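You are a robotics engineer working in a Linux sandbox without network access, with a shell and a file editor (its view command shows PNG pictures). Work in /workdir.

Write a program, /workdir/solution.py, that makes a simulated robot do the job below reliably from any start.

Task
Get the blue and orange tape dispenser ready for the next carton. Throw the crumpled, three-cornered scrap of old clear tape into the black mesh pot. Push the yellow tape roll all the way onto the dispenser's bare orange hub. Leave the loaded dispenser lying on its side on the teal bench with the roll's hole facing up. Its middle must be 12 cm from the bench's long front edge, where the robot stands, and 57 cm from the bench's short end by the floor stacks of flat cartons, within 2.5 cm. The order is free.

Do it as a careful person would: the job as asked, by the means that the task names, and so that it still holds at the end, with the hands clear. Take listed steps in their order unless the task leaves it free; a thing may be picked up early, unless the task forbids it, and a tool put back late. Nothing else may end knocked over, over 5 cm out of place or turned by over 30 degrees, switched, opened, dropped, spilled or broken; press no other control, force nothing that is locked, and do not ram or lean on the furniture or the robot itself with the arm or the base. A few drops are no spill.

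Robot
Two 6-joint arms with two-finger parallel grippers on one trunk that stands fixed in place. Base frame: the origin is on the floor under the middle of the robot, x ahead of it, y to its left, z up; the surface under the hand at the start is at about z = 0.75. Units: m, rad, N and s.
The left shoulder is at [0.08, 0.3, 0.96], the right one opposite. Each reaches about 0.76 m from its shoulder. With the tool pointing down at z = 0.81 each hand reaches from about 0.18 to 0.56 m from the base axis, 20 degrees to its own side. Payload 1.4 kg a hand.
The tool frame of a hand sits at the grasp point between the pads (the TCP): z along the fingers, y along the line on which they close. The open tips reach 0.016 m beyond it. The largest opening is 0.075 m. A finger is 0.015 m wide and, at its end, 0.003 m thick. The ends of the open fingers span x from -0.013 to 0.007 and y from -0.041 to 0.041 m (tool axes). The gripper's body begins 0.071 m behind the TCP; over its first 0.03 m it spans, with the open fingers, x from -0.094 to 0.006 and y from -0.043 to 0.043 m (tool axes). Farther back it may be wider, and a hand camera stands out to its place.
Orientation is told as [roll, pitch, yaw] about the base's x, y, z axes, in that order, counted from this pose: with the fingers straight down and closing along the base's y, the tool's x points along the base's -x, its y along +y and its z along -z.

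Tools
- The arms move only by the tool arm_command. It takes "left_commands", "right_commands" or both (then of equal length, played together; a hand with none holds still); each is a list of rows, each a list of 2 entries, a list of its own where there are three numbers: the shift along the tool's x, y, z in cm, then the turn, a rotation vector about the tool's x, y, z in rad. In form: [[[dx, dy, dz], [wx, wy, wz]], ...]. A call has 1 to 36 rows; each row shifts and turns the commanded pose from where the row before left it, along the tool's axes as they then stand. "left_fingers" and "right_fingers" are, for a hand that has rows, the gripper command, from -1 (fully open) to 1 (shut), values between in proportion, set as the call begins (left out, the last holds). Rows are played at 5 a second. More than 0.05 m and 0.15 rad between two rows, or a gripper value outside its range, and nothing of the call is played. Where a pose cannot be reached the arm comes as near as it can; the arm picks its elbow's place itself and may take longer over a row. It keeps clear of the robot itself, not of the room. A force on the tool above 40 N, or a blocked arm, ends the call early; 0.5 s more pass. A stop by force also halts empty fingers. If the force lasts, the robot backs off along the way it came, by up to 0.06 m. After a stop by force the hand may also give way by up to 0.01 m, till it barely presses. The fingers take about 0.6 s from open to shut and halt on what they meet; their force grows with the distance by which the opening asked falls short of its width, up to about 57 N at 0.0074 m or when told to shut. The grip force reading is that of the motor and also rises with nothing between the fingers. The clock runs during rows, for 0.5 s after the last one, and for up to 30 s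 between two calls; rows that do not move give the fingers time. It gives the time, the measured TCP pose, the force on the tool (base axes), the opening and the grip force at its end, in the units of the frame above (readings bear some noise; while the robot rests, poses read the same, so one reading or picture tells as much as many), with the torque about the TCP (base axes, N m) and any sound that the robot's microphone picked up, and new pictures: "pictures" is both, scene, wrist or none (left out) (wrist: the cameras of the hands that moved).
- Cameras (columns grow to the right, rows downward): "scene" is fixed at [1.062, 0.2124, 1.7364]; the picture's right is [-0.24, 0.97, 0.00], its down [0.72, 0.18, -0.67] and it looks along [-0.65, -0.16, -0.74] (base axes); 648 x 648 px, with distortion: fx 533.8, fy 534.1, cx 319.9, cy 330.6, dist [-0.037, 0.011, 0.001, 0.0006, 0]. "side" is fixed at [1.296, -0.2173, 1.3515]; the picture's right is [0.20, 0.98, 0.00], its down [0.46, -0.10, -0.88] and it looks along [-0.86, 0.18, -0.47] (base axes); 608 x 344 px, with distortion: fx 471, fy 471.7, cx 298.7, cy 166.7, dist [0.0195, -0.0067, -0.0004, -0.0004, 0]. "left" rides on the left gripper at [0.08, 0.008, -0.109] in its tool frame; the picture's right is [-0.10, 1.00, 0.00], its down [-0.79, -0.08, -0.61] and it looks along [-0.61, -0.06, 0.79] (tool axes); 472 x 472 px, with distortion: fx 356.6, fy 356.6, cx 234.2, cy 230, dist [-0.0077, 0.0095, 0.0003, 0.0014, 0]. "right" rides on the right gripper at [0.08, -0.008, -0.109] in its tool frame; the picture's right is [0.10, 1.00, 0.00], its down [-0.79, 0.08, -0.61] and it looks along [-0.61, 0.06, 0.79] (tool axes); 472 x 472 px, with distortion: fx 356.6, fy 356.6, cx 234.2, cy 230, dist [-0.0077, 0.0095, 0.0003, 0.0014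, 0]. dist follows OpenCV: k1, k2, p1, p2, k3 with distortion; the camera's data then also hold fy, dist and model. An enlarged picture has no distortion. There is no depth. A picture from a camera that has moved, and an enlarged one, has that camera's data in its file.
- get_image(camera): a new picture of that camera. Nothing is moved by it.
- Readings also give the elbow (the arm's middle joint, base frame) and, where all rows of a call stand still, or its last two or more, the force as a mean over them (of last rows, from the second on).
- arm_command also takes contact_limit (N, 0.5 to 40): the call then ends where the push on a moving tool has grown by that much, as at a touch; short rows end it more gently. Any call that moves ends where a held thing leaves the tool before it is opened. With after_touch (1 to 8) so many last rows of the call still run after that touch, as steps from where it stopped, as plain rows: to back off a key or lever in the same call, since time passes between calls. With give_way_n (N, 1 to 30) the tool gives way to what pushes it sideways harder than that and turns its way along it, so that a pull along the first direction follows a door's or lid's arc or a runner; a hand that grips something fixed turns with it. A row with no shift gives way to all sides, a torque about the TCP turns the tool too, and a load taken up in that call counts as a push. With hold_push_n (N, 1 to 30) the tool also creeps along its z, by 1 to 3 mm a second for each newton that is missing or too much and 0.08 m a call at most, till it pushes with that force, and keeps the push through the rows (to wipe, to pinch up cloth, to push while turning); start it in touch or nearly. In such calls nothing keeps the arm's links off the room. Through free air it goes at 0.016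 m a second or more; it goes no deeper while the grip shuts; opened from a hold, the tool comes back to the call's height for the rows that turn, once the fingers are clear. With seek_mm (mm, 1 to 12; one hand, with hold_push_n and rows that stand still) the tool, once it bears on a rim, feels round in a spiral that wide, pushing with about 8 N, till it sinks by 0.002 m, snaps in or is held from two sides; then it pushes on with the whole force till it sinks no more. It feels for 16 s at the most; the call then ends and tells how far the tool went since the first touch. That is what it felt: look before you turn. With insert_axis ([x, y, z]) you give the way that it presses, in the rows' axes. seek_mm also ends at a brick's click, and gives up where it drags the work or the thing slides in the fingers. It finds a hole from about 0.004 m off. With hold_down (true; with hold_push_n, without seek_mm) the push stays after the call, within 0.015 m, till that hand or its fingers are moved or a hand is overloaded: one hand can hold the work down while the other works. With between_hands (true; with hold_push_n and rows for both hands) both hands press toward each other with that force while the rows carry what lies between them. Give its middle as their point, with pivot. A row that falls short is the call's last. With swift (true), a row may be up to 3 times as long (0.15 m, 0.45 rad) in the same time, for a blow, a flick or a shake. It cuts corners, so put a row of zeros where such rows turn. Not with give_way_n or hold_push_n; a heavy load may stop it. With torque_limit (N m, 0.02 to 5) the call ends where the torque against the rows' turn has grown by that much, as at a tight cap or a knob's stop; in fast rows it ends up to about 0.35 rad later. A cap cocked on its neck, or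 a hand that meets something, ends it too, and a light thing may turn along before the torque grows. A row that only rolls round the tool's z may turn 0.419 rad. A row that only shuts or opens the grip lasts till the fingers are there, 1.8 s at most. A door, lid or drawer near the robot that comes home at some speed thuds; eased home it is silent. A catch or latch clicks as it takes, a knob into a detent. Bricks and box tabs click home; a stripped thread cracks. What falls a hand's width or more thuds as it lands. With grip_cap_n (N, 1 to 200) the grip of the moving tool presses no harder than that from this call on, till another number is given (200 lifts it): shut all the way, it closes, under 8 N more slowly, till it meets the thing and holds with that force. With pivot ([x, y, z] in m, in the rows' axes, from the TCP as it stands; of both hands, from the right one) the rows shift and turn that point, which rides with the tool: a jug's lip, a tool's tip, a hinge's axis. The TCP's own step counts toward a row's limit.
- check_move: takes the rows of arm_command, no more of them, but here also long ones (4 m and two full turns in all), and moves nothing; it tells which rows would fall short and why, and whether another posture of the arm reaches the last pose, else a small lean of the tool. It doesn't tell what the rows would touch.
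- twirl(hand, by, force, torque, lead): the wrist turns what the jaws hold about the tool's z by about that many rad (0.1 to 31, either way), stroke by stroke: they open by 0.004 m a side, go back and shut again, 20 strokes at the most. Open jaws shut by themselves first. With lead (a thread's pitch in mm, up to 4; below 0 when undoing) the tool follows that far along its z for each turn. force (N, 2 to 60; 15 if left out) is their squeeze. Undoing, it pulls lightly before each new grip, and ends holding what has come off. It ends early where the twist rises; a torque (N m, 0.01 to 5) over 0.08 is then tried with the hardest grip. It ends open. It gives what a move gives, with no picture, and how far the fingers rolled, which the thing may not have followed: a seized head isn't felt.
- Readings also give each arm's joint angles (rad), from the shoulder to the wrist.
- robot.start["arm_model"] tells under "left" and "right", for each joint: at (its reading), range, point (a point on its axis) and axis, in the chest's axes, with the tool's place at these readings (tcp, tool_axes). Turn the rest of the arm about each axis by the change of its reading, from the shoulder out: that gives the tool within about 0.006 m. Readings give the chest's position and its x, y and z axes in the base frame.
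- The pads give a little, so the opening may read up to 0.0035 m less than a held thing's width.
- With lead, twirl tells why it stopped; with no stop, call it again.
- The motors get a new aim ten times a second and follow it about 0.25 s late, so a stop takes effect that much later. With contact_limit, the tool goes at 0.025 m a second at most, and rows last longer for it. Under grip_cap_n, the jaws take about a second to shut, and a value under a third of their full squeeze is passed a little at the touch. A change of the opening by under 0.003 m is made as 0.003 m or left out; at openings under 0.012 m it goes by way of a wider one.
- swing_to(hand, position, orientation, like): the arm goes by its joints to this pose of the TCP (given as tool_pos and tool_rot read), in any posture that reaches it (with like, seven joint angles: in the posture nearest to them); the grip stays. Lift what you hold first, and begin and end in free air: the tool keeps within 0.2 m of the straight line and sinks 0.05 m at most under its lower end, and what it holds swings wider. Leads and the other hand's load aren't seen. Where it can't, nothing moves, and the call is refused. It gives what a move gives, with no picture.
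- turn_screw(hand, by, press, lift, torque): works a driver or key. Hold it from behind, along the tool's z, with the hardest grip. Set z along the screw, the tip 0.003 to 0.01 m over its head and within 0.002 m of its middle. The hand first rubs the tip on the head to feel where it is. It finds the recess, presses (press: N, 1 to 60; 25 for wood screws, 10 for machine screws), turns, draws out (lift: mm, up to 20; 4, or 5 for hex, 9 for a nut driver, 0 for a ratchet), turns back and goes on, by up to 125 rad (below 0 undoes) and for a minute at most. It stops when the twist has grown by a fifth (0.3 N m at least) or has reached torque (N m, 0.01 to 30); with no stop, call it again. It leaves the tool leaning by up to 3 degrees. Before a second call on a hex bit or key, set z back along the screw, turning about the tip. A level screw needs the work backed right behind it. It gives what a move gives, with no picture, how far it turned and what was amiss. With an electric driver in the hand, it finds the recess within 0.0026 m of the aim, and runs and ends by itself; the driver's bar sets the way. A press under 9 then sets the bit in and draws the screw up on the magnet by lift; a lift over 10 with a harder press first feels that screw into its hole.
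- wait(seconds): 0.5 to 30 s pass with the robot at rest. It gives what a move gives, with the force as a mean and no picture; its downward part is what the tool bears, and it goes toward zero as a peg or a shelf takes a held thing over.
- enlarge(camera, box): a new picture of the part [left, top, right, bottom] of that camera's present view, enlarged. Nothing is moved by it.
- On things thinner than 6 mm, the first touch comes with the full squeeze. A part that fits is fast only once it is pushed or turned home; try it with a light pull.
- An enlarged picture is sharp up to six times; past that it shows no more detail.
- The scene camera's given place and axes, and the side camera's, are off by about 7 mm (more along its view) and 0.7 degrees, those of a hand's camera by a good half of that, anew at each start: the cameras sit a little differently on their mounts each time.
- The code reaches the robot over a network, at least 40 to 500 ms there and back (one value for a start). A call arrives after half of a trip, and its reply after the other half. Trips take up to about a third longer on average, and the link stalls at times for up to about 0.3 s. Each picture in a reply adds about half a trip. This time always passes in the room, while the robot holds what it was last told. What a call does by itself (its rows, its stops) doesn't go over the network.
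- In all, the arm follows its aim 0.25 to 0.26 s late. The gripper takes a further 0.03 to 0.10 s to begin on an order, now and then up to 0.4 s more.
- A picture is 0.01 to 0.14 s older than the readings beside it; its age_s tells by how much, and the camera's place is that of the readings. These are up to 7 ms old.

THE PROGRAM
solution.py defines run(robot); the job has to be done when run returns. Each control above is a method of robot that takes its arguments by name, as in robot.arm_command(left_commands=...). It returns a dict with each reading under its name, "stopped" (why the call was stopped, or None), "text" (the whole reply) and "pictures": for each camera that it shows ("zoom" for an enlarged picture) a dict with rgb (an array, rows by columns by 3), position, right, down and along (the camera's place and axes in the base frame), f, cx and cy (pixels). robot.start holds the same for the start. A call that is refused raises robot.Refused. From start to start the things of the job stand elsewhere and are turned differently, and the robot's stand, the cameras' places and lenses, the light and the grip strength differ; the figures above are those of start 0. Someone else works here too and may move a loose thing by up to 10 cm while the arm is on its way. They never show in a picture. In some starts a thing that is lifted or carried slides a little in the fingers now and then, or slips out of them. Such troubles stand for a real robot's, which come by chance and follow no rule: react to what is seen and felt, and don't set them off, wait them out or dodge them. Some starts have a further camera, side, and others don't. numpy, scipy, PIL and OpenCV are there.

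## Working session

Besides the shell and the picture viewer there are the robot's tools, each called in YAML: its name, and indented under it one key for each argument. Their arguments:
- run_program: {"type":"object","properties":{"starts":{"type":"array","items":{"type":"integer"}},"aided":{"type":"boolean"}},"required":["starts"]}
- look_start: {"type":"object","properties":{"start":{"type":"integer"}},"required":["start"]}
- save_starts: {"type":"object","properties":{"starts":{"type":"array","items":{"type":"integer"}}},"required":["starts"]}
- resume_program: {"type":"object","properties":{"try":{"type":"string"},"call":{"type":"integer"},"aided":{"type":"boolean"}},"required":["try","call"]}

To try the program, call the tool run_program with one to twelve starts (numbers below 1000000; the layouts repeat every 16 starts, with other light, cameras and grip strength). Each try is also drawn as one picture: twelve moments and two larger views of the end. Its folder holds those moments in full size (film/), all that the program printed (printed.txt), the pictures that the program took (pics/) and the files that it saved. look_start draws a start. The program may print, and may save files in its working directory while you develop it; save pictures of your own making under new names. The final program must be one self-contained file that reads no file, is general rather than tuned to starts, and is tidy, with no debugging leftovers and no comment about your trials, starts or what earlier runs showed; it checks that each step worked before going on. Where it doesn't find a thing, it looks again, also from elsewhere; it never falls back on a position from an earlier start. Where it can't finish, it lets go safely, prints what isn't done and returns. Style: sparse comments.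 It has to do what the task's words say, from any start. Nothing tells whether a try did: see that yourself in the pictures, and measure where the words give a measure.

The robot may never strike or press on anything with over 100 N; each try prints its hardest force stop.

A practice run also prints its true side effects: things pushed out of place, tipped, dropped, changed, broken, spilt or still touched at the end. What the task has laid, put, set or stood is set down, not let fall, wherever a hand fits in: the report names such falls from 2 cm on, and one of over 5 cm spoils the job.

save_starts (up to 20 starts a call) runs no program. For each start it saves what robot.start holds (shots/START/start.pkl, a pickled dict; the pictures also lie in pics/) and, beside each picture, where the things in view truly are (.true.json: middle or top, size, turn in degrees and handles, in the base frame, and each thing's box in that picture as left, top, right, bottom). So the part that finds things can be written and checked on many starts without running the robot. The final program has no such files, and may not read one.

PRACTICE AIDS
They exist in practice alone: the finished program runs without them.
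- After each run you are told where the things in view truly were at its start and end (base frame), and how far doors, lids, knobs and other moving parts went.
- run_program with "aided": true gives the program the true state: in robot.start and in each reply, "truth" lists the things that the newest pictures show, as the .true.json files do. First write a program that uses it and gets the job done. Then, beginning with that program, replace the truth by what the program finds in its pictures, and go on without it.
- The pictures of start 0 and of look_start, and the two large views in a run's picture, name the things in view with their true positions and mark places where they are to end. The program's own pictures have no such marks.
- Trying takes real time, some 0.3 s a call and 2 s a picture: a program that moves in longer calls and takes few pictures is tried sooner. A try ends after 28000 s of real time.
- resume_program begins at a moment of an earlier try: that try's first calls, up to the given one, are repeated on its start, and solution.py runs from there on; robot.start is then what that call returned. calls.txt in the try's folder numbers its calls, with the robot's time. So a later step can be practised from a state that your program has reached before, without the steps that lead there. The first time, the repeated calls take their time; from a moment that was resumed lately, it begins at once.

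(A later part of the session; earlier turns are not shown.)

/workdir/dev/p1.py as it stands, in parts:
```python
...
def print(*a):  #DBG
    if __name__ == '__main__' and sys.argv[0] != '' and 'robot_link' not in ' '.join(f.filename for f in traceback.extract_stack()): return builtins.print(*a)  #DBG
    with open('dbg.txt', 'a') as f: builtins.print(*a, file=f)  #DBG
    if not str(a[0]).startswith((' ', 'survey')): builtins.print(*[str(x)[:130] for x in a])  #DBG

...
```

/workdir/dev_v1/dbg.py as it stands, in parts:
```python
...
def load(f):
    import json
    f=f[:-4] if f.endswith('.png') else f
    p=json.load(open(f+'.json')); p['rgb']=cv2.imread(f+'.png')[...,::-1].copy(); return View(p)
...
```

run_program:
  starts: [100,101,102,107]

```text
start 100: the program ran to its end; ended at 303 s after 116 calls; force stops 0; side effects: none; picture: runs/014_start100/film.png
truly, at the start (base frame, m): crumpled tape scrap middle [0.306, 0.021, 0.755], turned 15.0 degrees; pen pot top [0.485, -0.169, 0.754], turned -56.0 degrees; tape hub middle [0.443, 0.049, 0.773], turned to -0.1 degrees (shut 0.0, open 360.0); tape dispenser middle [0.454, 0.024, 0.78], turned 118.0 degrees; teal bench mat top [0.43, 0.12, 0.75], turned -90.0 degrees; new tape roll middle [0.45, 0.2, 0.774], turned -90.0 degrees; pen pot middle [0.485, -0.169, 0.799], turned -56.0 degrees; marker pen middle [0.5, 0.45, 0.759], turned -90.0 degrees; sleeve offcut middle [0.605, -0.36, 0.751], turned -90.0 degrees; sleeve offcut middle [0.632, -0.298, 0.75], turned -89.0 degrees; sleeve offcut middle [0.63, -0.289, 0.747], turned -90.0 degrees; sleeve offcut middle [0.635, -0.246, 0.747], turned -90.0 degrees; sleeve offcut middle [0.649, -0.345, 0.747], turned -90.0 degrees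; tape brake middle [0.402, 0.027, 0.78], turned to -0.0 degrees (shut 0.0, open 7.0); sleeve offcut middle [0.671, -0.244, 0.747], turned -90.0 degrees; pressure roller middle [0.509, -0.004, 0.78], turned to 0.0 degrees (shut 0.0, open 360.0)
truly, at the end (base frame, m): crumpled tape scrap middle [0.293, 0.03, 0.755], turned 14.0 degrees; pen pot top [0.485, -0.169, 0.754], turned -56.0 degrees; tape hub middle [0.441, 0.044, 0.773], turned to -2.7 degrees (shut 0.0, open 360.0); tape dispenser middle [0.453, 0.02, 0.78], turned 120.0 degrees; teal bench mat top [0.43, 0.12, 0.75], turned -90.0 degrees; marker pen middle [0.5, 0.45, 0.759], turned -90.0 degrees; pen pot middle [0.485, -0.169, 0.799], turned -56.0 degrees; sleeve offcut middle [0.605, -0.36, 0.751], turned -90.0 degrees
truly, parts that move: tape hub turns from 0 (shut) to 360 (open) degrees: -0.1 at the start, -3.6 to -0.1 on the way, -2.7 at the end; tape brake turns from 0 (shut) to 7 (open) degrees: -0 at the start, -0 to -0 on the way, -0 at the end; pressure roller turns from 0 (shut) to 360 (open) degrees: 0 at the start, 0 to 0.2 on the way, 0.2 at the end
STEP bin_scrap
the pot is not where it was seen
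STEP bin_scrap
the pot is not where it was seen
STEP bin_scrap
the pot is not where it was seen
STEP bin_scrap
the pot is not where it was seen
STEP bin_scrap
the pot is not where it was seen
STEP bin_scrap
the pot is not where it was seen
STEP place_dispenser
there is no clear way to the dispenser's place
STEP load_roll
STEP place_dispenser
there is no clear way to the dispenser's place
Not done: the scrap is not seen in the pot; the dispenser is not on its place

start 101: the program ran to its end; ended at 206 s after 97 calls; force stops 0; side effects: none; picture: runs/014_start101/film.png
truly, at the start (base frame, m): crumpled tape scrap middle [0.243, -0.209, 0.755], turned -67.0 degrees; pen pot top [0.374, -0.239, 0.754], turned 117.0 degrees; tape hub middle [0.491, 0.065, 0.773], turned to -0.0 degrees (shut 0.0, open 360.0); tape dispenser middle [0.503, 0.041, 0.78], turned 120.0 degrees; teal bench mat top [0.38, 0.12, 0.75], turned -90.0 degrees; pen pot middle [0.374, -0.239, 0.799], turned 117.0 degrees; new tape roll middle [0.4, 0.2, 0.774], turned -90.0 degrees; marker pen middle [0.45, 0.45, 0.759], turned -90.0 degrees; sleeve offcut middle [0.555, -0.36, 0.751], turned -90.0 degrees; sleeve offcut middle [0.582, -0.298, 0.75], turned -89.0 degrees; sleeve offcut middle [0.58, -0.289, 0.747], turned -90.0 degrees; sleeve offcut middle [0.585, -0.246, 0.747], turned -90.0 degrees; sleeve offcut middle [0.599, -0.345, 0.747], turned -90.0 degrees; sleeve offcut middle [0.621, -0.244, 0.747], turned -90.0 degrees; tape brake middle [0.452, 0.041, 0.78], turned to -0.0 degrees (shut 0.0, open 7.0); sleeve snippet middle [0.558, 0.536, 0.751], turned -90.0 degrees
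truly, at the end (base frame, m): crumpled tape scrap middle [0.373, -0.24, 0.772], turned -31.0 degrees; pen pot top [0.374, -0.239, 0.754], turned 117.0 degrees; tape hub middle [0.294, 0.076, 0.773], turned to -3.4 degrees (shut 0.0, open 360.0); tape dispenser middle [0.309, 0.053, 0.78], turned 127.0 degrees; teal bench mat top [0.38, 0.12, 0.75], turned -90.0 degrees; marker pen middle [0.45, 0.45, 0.759], turned -90.0 degrees; pen pot middle [0.374, -0.239, 0.799], turned 117.0 degrees; sleeve snippet middle [0.558, 0.536, 0.751], turned -90.0 degrees; sleeve offcut middle [0.555, -0.36, 0.751], turned -90.0 degrees; sleeve offcut middle [0.582, -0.298, 0.75], turned -89.0 degrees; sleeve offcut middle [0.599, -0.345, 0.747], turned -90.0 degrees; sleeve offcut middle [0.58, -0.289, 0.747], turned -90.0 degrees
truly, parts that move: tape hub turns from 0 (shut) to 360 (open) degrees: -0 at the start, -3.5 to 3.4 on the way, -3.4 at the end; tape brake turns from 0 (shut) to 7 (open) degrees: -0 at the start, -0 to -0 on the way, -0 at the end; pressure roller turns from 0 (shut) to 360 (open) degrees: 0 at the start, -0.5 to 0.1 on the way, -0.5 at the end
STEP bin_scrap
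STEP place_dispenser
STEP load_roll
the left hand was stopped: stopped in row 5 (left hand): the held thing left the tool; the commanded pose is now the measured one
STEP load_roll
the hub is not under the roll
STEP load_roll
Done.

start 102: the program ran to its end; ended at 154 s after 73 calls; force stops 0; side effects: tape dispenser hub is still touched; tape roll is still touched; picture: runs/014_start102/film.png
truly, at the start (base frame, m): crumpled tape scrap middle [0.368, -0.251, 0.755], turned -49.0 degrees; pen pot top [0.522, -0.236, 0.754], turned -142.0 degrees; tape hub middle [0.437, -0.03, 0.773], turned to -0.1 degrees (shut 0.0, open 360.0); tape dispenser middle [0.448, -0.055, 0.78], turned 118.0 degrees; teal bench mat top [0.43, 0.02, 0.75], turned -90.0 degrees; pen pot middle [0.522, -0.236, 0.799], turned -142.0 degrees; marker pen middle [0.5, 0.35, 0.759], turned -90.0 degrees; new tape roll middle [0.45, 0.1, 0.774], turned -90.0 degrees; pressure roller middle [0.503, -0.083, 0.78], turned to 0.0 degrees (shut 0.0, open 360.0); tape brake middle [0.396, -0.052, 0.78], turned to -0.0 degrees (shut 0.0, open 7.0); sleeve offcut middle [0.635, -0.346, 0.747], turned -90.0 degrees; sleeve offcut middle [0.63, -0.389, 0.747], turned -90.0 degrees; sleeve snippet middle [0.608, 0.436, 0.751], turned -90.0 degrees; sleeve offcut middle [0.632, -0.398, 0.75], turned -89.0 degrees; sleeve offcut middle [0.605, -0.46, 0.751], turned -90.0 degrees; sleeve offcut middle [0.671, -0.344, 0.747], turned -90.0 degrees
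truly, at the end (base frame, m): crumpled tape scrap middle [0.521, -0.238, 0.773], turned -78.0 degrees; pen pot top [0.522, -0.236, 0.754], turned -142.0 degrees; tape hub middle [0.286, 0.442, 0.923], turned to -68.2 degrees (shut 0.0, open 360.0); tape dispenser middle [0.297, 0.467, 0.92], turned -109.0 degrees; teal bench mat top [0.43, 0.02, 0.75], turned -90.0 degrees; new tape roll middle [0.286, 0.447, 0.938], turned -25.0 degrees; pressure roller middle [0.28, 0.524, 0.904], turned to 0.1 degrees (shut 0.0, open 360.0); tape brake middle [0.33, 0.429, 0.928], turned to -0.0 degrees (shut 0.0, open 7.0); marker pen middle [0.5, 0.35, 0.759], turned -90.0 degrees; pen pot middle [0.522, -0.236, 0.799], turned -142.0 degrees; sleeve offcut middle [0.605, -0.46, 0.751], turned -90.0 degrees; sleeve snippet middle [0.608, 0.436, 0.751], turned -90.0 degrees
truly, parts that move: tape hub turns from 0 (shut) to 360 (open) degrees: -0.1 at the start, -68.2 to 0.4 on the way, -68.2 at the end; pressure roller turns from 0 (shut) to 360 (open) degrees: 0 at the start, -0.4 to 0.1 on the way, 0.1 at the end; tape brake turns from 0 (shut) to 7 (open) degrees: -0 at the start, -0 to -0 on the way, -0 at the end
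STEP bin_scrap
STEP place_dispenser
STEP load_roll
a thing is no longer where it was seen
the left hand cannot reach [ 0.483 -0.045  0.972]
Not done: the dispenser is not on its place; the roll is not home on the hub

start 107: the program ran to its end; ended at 294 s after 128 calls; force stops 0; side effects: none; picture: runs/014_start107/film.png
truly, at the start (base frame, m): crumpled tape scrap middle [0.439, -0.148, 0.755], turned 91.0 degrees; pen pot top [0.461, -0.241, 0.754], turned 83.0 degrees; tape hub middle [0.488, 0.002, 0.773], turned to -0.1 degrees (shut 0.0, open 360.0); tape dispenser middle [0.499, -0.023, 0.78], turned 118.0 degrees; teal bench mat top [0.48, 0.07, 0.75], turned -90.0 degrees; pen pot middle [0.461, -0.241, 0.799], turned 83.0 degrees; new tape roll middle [0.5, 0.15, 0.774], turned -90.0 degrees; marker pen middle [0.55, 0.4, 0.759], turned -90.0 degrees; tape brake middle [0.447, -0.02, 0.78], turned to -0.0 degrees (shut 0.0, open 7.0); sleeve offcut middle [0.655, -0.41, 0.751], turned -90.0 degrees; pressure roller middle [0.554, -0.051, 0.78], turned to 0.0 degrees (shut 0.0, open 360.0); sleeve offcut middle [0.68, -0.339, 0.747], turned -90.0 degrees; sleeve offcut middle [0.682, -0.348, 0.75], turned -89.0 degrees; sleeve offcut middle [0.685, -0.296, 0.747], turned -90.0 degrees; sleeve offcut middle [0.699, -0.395, 0.747], turned -90.0 degrees; sleeve snippet middle [0.658, 0.486, 0.751], turned -90.0 degrees
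truly, at the end (base frame, m): crumpled tape scrap middle [0.437, -0.138, 0.755], turned 95.0 degrees; pen pot top [0.461, -0.241, 0.754], turned 83.0 degrees; tape hub middle [0.41, 0.033, 0.773], turned to 6.4 degrees (shut 0.0, open 360.0); tape dispenser middle [0.423, 0.009, 0.78], turned 122.0 degrees; teal bench mat top [0.48, 0.07, 0.75], turned -90.0 degrees; pen pot middle [0.461, -0.241, 0.799], turned 83.0 degrees; marker pen middle [0.55, 0.4, 0.759], turned -90.0 degrees
truly, parts that move: tape hub turns from 0 (shut) to 360 (open) degrees: -0.1 at the start, -0.1 to 6.6 on the way, 6.4 at the end; tape brake turns from 0 (shut) to 7 (open) degrees: -0 at the start, -0 to -0 on the way, -0 at the end; pressure roller turns from 0 (shut) to 360 (open) degrees: 0 at the start, -1.1 to 0 on the way, -1.1 at the end
STEP bin_scrap
the pot is not where it was seen
STEP bin_scrap
the pot is not where it was seen
STEP bin_scrap
the pot is not where it was seen
STEP bin_scrap
the pot is not where it was seen
STEP bin_scrap
the pot is not where it was seen
STEP bin_scrap
the pot is not where it was seen
STEP place_dispenser
STEP load_roll
Not done: the scrap is not seen in the pot
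```

```bash
cd /workdir && grep -v "^     \(ring\|yaw\)" runs/014_start102/dbg.txt | cut -c1-190 | sed -n '1,200p' | grep -v "move .* op 0.07[45]" | tail -85
```

```text
     scrap 1.0 [-5. -5.  0.] 0
   move right 50.8 [ 0.3492 -0.2597  0.7944] miss [ 0.2  0.8 -0.5] [-0.1  0.3  0.1] f [-0.6, 1.0, 1.8] op 0.042
     scrap 0.99 [-2. -1.  0.] 0
   move right 53.1 [ 0.3459 -0.2651  0.7685] miss [-2.9 -1.5  4.4] [-0.1  0.3  0.1] f [-1.3, 0.6, 9.0] op 0.0418
   push right 54.9 [ 0.3454 -0.2634  0.768 ] f [0.2, 0.2, 10.2]
   grip right 58.9 0 -> 0.0139 9.7 [ 0.338  -0.2567  0.7666] 
   move right 60.4 [ 0.3454 -0.2589  0.8066] miss [-0.8  1.8 -0.3] [-0.   0.4  0.1] f [-0.5, -1.0, -3.2] op 0.0139
   move right 63.9 [ 0.5085 -0.1983  0.9431] miss [-1.7 -0.6 -1.9] [-0.2  0.1  0.1] f [-7.0, -1.9, -2.2] op 0.0128
     pot 0.36 [ 0. -2.  0.]
   move right 66.0 [ 0.5086 -0.2397  0.927 ] miss [ 0.1  0.7 -1. ] [-0.2  0.3 -0. ] f [6.3, 1.0, 0.5] op 0.0126
   move right 67.6 [ 0.5089 -0.2402  0.8719] miss [ 0.4  0.2 -0.1] [-0.2  0.4 -0. ] f [0.6, 0.0, 3.8] op 0.0126
   grip right 69.4 0.0306 -> 0.0304 0.0 [ 0.508  -0.24    0.8704] 
   move right 70.8 [ 0.5077 -0.2405  0.9277] miss [-0.8 -0.1 -0.3] [-0.2  0.2 -0.3] f [-0.3, -1.1, -4.0] op 0.0304
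   move right 73.8 [ 0.2193 -0.4873  0.9575] miss [-0.7  2.6 -2.5] [0.3 0.3 0. ] f [-3.5, 4.8, -2.1] op 0.0304
survey 25.2 73.8
     pot 0.88 [ 0.5198 -0.2368  0.848 ]
     in pot 308
     pot 0.83 [ 0.5218 -0.2348  0.848 ]
  scene: roll [0.4474 0.0993 0.7982] hub [ 0.4339 -0.0304  0.7938] 120 loaded False pot [ 0.5198 -0.2368  0.848 ] scrap None binned True off [ 77.9 -15.7]
STEP place_dispenser
  plan the dispenser's place 1.26 ['left', 1.0, 0.0] [-71] [(17, np.float64(0.0))]
   move left 79.9 [0.4533 0.0136 0.8828] miss [-1.5  0.3  0.1] [-0.1 -0.1  0.2] f [-2.6, 2.3, 0.1] op 0.0303
     sighted off [-1.6 -2.8 -0.1]
   move left 81.5 [ 0.4573 -0.0054  0.8239] miss [-1.5  0.8 -1.3] [ 0.4  0.2 -0.1] f [-6.8, 5.5, -0.3] op 0.0303
     sighted off [0.  0.1 0.8]
   move left 83.3 [ 0.4626 -0.0166  0.7888] miss [-0.1  0.7  1. ] [ 0.   0.2 -0.2] f [-5.1, 4.4, 1.0] op 0.0303
   grip left 84.9 0 -> 0.006 57.8 [ 0.4663 -0.0194  0.7896] 
     held [ 0.4366 -0.0345  0.7969] [2.1 1. ] 0.71 in tool [ -6.8 -32.9  -5.7]
   move left 86.2 [ 0.4638 -0.0182  0.8016] miss [-2.4  1.1 -2. ] [0.3 0.3 0.2] f [-8.4, 8.3, -1.0] op 0.006
     held [ 0.4347 -0.0335  0.8092] [3.3 0.2] 0.68 in tool [ -6.8 -32.6  -5.7]
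   move left 88.7 [ 0.3836 -0.0018  0.8035] miss [ 0.1  0.3 -0.2] [ 0.2  0.1 -0.3] f [4.2, -2.9, -2.0] op 0.006
     held [ 0.3547 -0.0173  0.8112] [3.1 0.3] 0.7 in tool [ -7.4 -32.3  -5.8]
   move left 90.3 [ 0.3824 -0.0007  0.7896] miss [-0.9  1.2  1.5] [-0.2 -0.   0.1] f [-3.8, 3.0, 3.2] op 0.006
   grip left 91.9 0.03 -> 0.0299 0.0 [ 0.3833 -0.0021  0.7897] 
   move left 93.2 [ 0.3813 -0.0007  0.8295] miss [-2.1  1.4 -0.2] [-0.   0.2 -0.1] f [0.0, 1.1, -2.4] op 0.0299
   move left 97.8 [0.2212 0.4884 0.9563] miss [ 1.2 -1.7 -3.7] [-0.2  0.1 -0.2] f [-1.8, -3.4, 0.0] op 0.0299
survey 97.8 73.8
     pot 0.88 [ 0.5198 -0.2368  0.848 ]
     pot 0.83 [ 0.5218 -0.2348  0.848 ]
  scene: roll [0.4474 0.0993 0.7982] hub [ 0.3556 -0.0133  0.7938] 122 loaded False pot [ 0.5198 -0.2368  0.848 ] scrap None binned True off [0.5 1.8]
STEP load_roll
  plan the roll 0.45 ['left', 1.0] [-12, -12] [(9, np.float64(0.0)), (9, np.float64(0.0))]
   move left 103.3 [0.357  0.0284 0.8589] miss [-2.5 -1.9 -0.7] [-0.1  0.  -0.2] f [0.3, -1.1, 1.4] op 0.0399
     sighted off [-1.4 -0.7 -0.1]
   move left 106.1 [0.4327 0.1448 0.8924] miss [-4.  -1.1 -0.5] [ 0.  -0.3  0. ] f [-0.6, -0.7, 1.4] op 0.0399
     sighted off [-1.9  1.5 -1.2]
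   move left 107.6 [0.443  0.145  0.8333] miss [-0.6 -0.6  0.8] [0.1 0.1 0.2] f [-2.5, 0.7, 1.5] op 0.0399
     sighted off [-0.5 -0.3  0.2]
   move left 109.3 [0.449  0.1439 0.793 ] miss [ 0.2 -0.1 -0. ] [0.1 0.1 0.2] f [-0.9, -0.8, 2.0] op 0.0399
   grip left 111.1 0 -> 0.0124 57.9 [0.449  0.1433 0.7921] 
     held [0.4467 0.0998 0.7989] [0.5 1.7] 0.54 in tool [ -7.6 -43.1  -5.7]
   move left 113.1 [0.448  0.1438 0.8556] miss [-1.   0.4 -3.3] [0.1 0.1 0.1] f [4.9, -1.9, -3.0] op 0.0117
     held [0.4453 0.1005 0.8624] [5.  2.4] 0.55 in tool [ -7.  -42.9  -5.9]
   move left 115.9 [0.3558 0.0303 0.8594] miss [-1.7  0.8 -1.6] [ 0.4  0.2 -0.1] f [3.3, -2.1, -2.0] op 0.0117
     held [ 0.3524 -0.0129  0.8644] [ 0.3 -0.4] 0.55 in tool [ -7.  -42.5  -6.5]
     through the bore [ 0.9 -1.6  0. ] 0.15
   move left 117.5 [0.3602 0.0389 0.8399] miss [-1.8 -0.8 -0.5] [ 0.3 -0.2 -0. ] f [2.9, -2.6, -0.6] op 0.0117
     held [ 0.3571 -0.0029  0.8522] [2.8 9.2] 0.55 in tool [ -6.6 -42.7  -6.5]
   move left 121.7 [0.3557 0.026  0.8214] miss [-2.9 -0.6  1. ] [-0.2  0.3 -0.1] f [-2.5, 2.9, -1.4] op 0.0117
     held [ 0.3519 -0.0172  0.8269] [0.1 0.1] 0.57 in tool [ -6.6 -42.7  -6.6]
     roll bottom [ -3.4  -1.6 -14.8] 0.2
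   move left 123.3 [0.3564 0.0283 0.8101] miss [-2.5  0.8  7.7] [ 0.1 -0.  -0.1] f [-2.2, 1.7, 4.8] op 0.0117
   grip left 124.8 0.032 -> 0.0316 0.1 [0.3581 0.0326 0.8101] 
   move left 126.5 [0.3535 0.0379 0.8407] miss [-4.7  5.4 -9.4] [ 1.5  1.5 -0. ] f [-1.5, 0.0, -4.9] op 0.0318
  plan the roll on its hub 0.61 ['left', [0.438, 0.899, 0.0]] [64] [(0, np.float64(0.0))]
   move left 130.3 [0.3606 0.0133 0.8834] miss [-5.5  6.4 -6.3] [ 1.4  1.3 -0.1] f [3.1, -1.9, 0.7] op 0.0729
a thing is no longer where it was seen
   move left 133.7 [0.2134 0.4905 0.9549] miss [-6.6  0.4 -5.1] [0.4 1.7 0.4] f [-3.4, -4.9, -5.4] op 0.0729
survey 133.7 73.8
     pot 0.88 [ 0.5198 -0.2368  0.848 ]
     pot 0.83 [ 0.5218 -0.2348  0.848 ]
   move right 136.5 [ 0.3398 -0.3011  0.9678] miss [-2.2 -0.3 -3.7] [ 0.2  0.2 -0.2] f [-2.1, 0.5, -1.3] op 0.0304
     pot 0.47 [ 0.5083 -0.2368  0.848 ]
   move right 138.3 [ 0.4805 -0.2981  0.9705] miss [-1.5  2.6 -1.1] [0.  0.2 0.4] f [-9.3, -1.4, -3.6] op 0.0304
     pot 0.84 [ 0.5143 -0.2368  0.848 ]
   move right 140.7 [ 0.3454 -0.1051  0.9705] miss [ 2.5  0.7 -1. ] [0.  0.2 0.2] f [5.8, 2.8, 2.4] op 0.0304
     pot 0.39 [ 0.5163 -0.2368  0.848 ]
   move right 142.6 [ 0.4831 -0.1031  0.9733] miss [0.7 1.4 1.7] [-0.2  0.   0.2] f [-9.0, -3.3, -2.8] op 0.0304
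     pot 0.13 [ 0.5203 -0.2368  0.848 ]
   move right 145.7 [ 0.2218 -0.4906  0.9594] miss [ 1.8 -0.7 -0.6] [ 0.1  0.4 -0. ] f [-3.1, 5.7, -2.4] op 0.0304
   move left 149.9 [ 0.3406 -0.0373  0.9622] miss [-3.3  6.4 -9.4] [2.  0.5 0.2] f [0.6, -1.1, -2.6] op 0.0729
     pot 0.07 [ 0.5103 -0.2108  0.848 ]
the left hand cannot reach [ 0.483 -0.045  0.972]
   move left 153.5 [0.2174 0.4891 0.9532] miss [-2.6 -1.  -6.8] [0.4 1.3 0.4] f [-1.6, -4.2, -3.8] op 0.0729
Not done: the dispenser is not on its place; the roll is not home on the hub
```

View /workdir/runs/014_start102/film.png

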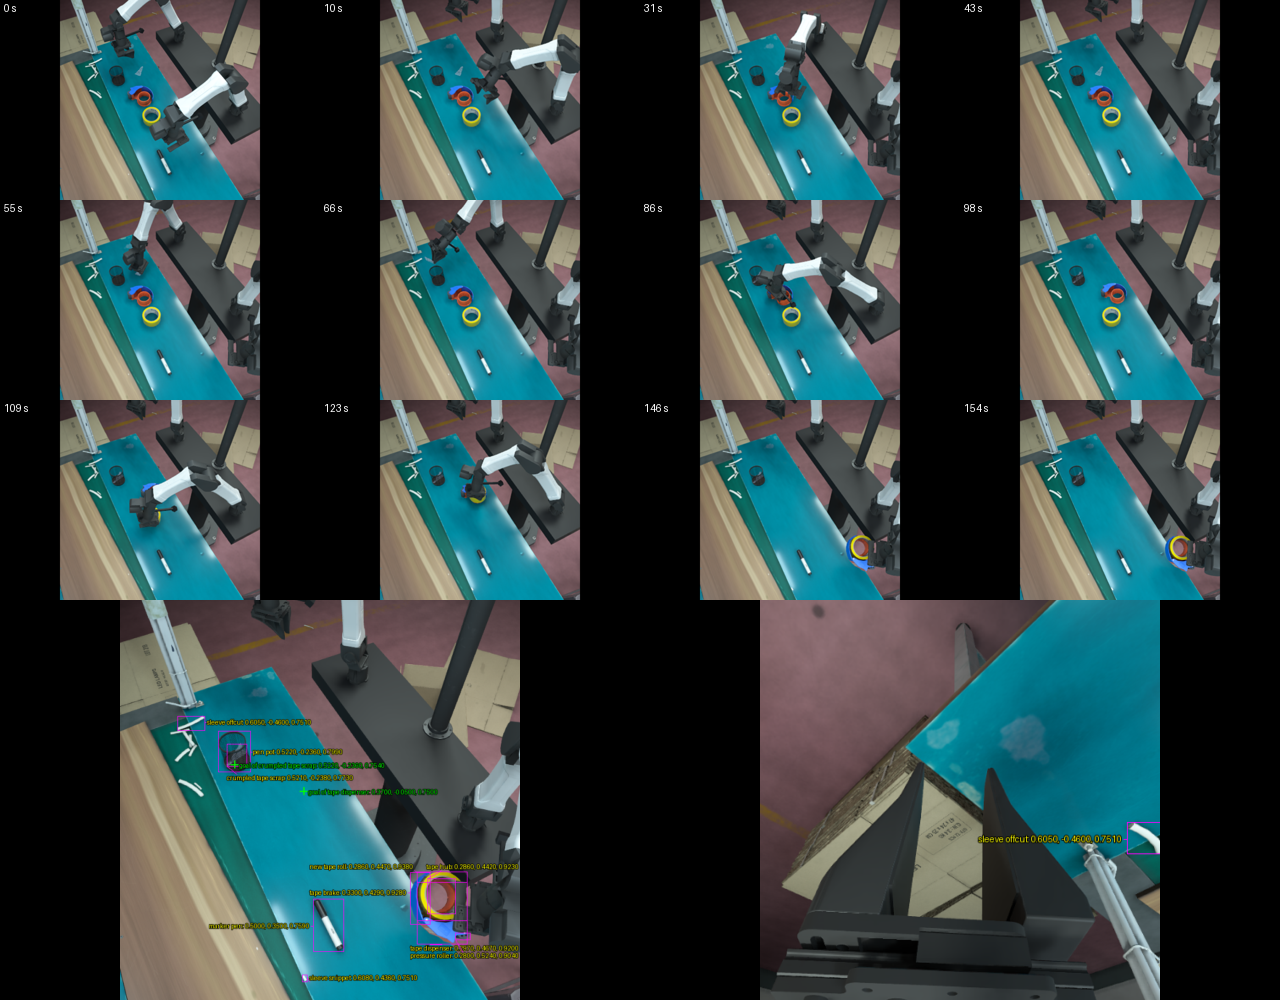

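```bash
cd /workdir && for s in 100 101 107; do echo == $s; grep -E "calibrated|     pot .* \[ ?-?[0-9]+\. |scrap .*\[ ?-?[0-9]+\. |grip right .* 0 ->|in pot" runs/014_start$s/dbg.txt | cut -c1-150 | head -16; done; python - <<'E'
import glob,json,numpy as np
out=[]
for s in (100,101,102,107):
    fs=sorted(glob.glob(f'runs/014_start{s}/pics/*_right.json'))
    print(s,[(f[-14:-11],np.round(json.load(open(f))['position'],2).tolist()) for f in fs[:16]])
E
```

```text
== 100
     in pot 0
     in pot 0
     in pot 0
     in pot 0
  calibrated left 6 [ 1.1 -2.1  2.3 -2.   0.5 -6.5] mount [-1.   2.   4.3] worst 1.1
  calibrated right 5 [-1.4  2.9 -3.4  6.4  0.2 -3.4] mount [3.9 1.6 1. ] worst 1.8
     scrap 1.0 [-12.   4.   0.] 0
     scrap 0.99 [-1. -1.  0.] 0
   grip right 59.3 0 -> 0.0168 10.1 [0.2959 0.0106 0.7631] 
     pot 0.22 [-10.  -8.   0.]
     in pot 0
     in pot 0
     scrap 1.0 [-11.   3.   0.] 0
     scrap 0.99 [0. 0. 0.] 0
   grip right 93.8 0 -> 0.0171 9.1 [0.2966 0.0102 0.7631] 
     pot 0.24 [ -8. -10.   0.]
== 101
     in pot 0
     in pot 0
     in pot 0
     in pot 0
  calibrated left 6 [ 0.4 -2.   1.9 -1.4  1.6 -0.6] mount [ 3.6  2.6 -1.9] worst 1.0
  calibrated right 5 [-0.2  2.8 -3.7  5.1  1.6 -2.5] mount [-7.1  0.7 -1. ] worst 1.7
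     scrap 1.0 [-1. -7.  0.] 0
     scrap 0.88 [-2. -1.  0.] 0
   grip right 61.4 0 -> 0.0143 9.4 [ 0.2271 -0.2123  0.7667] 
     pot 0.44 [ 2. -8.  0.]
     in pot 383
== 107
     in pot 0
     in pot 0
     in pot 0
     in pot 0
  calibrated left 6 [-1.1 -0.2  0.5  1.1 -0.8  1.9] mount [-1.9 -3.2  2.9] worst 0.6
  calibrated right 5 [-0.2  0.7 -0.6  1.7  1.   1.6] mount [-1.3  2.9 -1.2] worst 0.9
     scrap 0.82 [-8. -3.  0.] 0
     scrap 0.94 [-3.  0.  0.] 0
   grip right 60.4 0 -> 0.0173 9.4 [ 0.4458 -0.1368  0.7626] 
     pot 0.2 [-4. -6.  0.]
     in pot 0
     in pot 0
     scrap 0.73 [-9. -4.  0.] 6
     scrap 0.93 [-3.  2.  0.] -6
   grip right 90.8 0 -> 0.0179 11.4 [ 0.4438 -0.1437  0.7624] 
     pot 0.18 [-6. -6.  0.]
100 [('000', [0.32, -0.31, 0.99]), ('019', [0.44, -0.0, 0.96]), ('020', [0.22, 0.12, 1.01]), ('022', [0.4, -0.15, 0.95]), ('023', [0.34, -0.06, 1.01]), ('024', [0.27, 0.02, 0.99]), ('029', [0.32, -0.06, 0.98]), ('031', [0.31, -0.06, 0.9]), ('038', [0.37, -0.15, 1.03]), ('046', [0.32, -0.06, 0.98]), ('048', [0.31, -0.06, 0.9]), ('055', [0.37, -0.15, 1.03]), ('063', [0.32, -0.06, 0.98]), ('065', [0.31, -0.06, 0.9]), ('071', [0.37, -0.15, 1.03]), ('079', [0.32, -0.06, 0.98])]
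101 [('000', [0.32, -0.31, 0.99]), ('020', [0.41, 0.0, 0.96]), ('021', [0.22, 0.13, 0.97]), ('023', [0.44, -0.13, 0.95]), ('024', [0.36, -0.05, 1.06]), ('025', [0.32, 0.04, 0.99]), ('030', [0.17, -0.27, 0.97]), ('032', [0.17, -0.27, 0.89]), ('039', [0.3, -0.26, 1.04]), ('042', [0.29, -0.36, 0.86])]
102 [('000', [0.32, -0.31, 0.99]), ('019', [0.42, -0.1, 0.96]), ('020', [0.35, -0.01, 1.01]), ('022', [0.28, 0.06, 0.99]), ('023', [0.37, -0.22, 0.95]), ('024', [0.35, -0.1, 1.03]), ('026', [0.27, -0.04, 0.99]), ('031', [0.29, -0.3, 0.98]), ('033', [0.29, -0.31, 0.9]), ('040', [0.41, -0.22, 1.03]), ('043', [0.38, -0.26, 0.86]), ('087', [0.24, -0.31, 1.06]), ('088', [0.38, -0.3, 1.06]), ('090', [0.26, -0.14, 1.06]), ('091', [0.39, -0.13, 1.06])]
107 [('000', [0.32, -0.31, 0.99]), ('020', [0.47, -0.05, 0.96]), ('021', [0.27, 0.1, 1.01]), ('023', [0.42, -0.19, 0.95]), ('024', [0.37, -0.09, 1.01]), ('025', [0.32, -0.01, 0.99]), ('030', [0.38, -0.13, 0.98]), ('032', [0.37, -0.14, 0.91]), ('039', [0.36, -0.22, 1.03]), ('047', [0.38, -0.15, 0.98]), ('049', [0.37, -0.16, 0.9]), ('056', [0.36, -0.22, 1.03]), ('064', [0.35, -0.16, 0.98]), ('066', [0.35, -0.15, 0.89]), ('072', [0.36, -0.22, 1.03]), ('080', [0.38, -0.15, 0.98])]
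```

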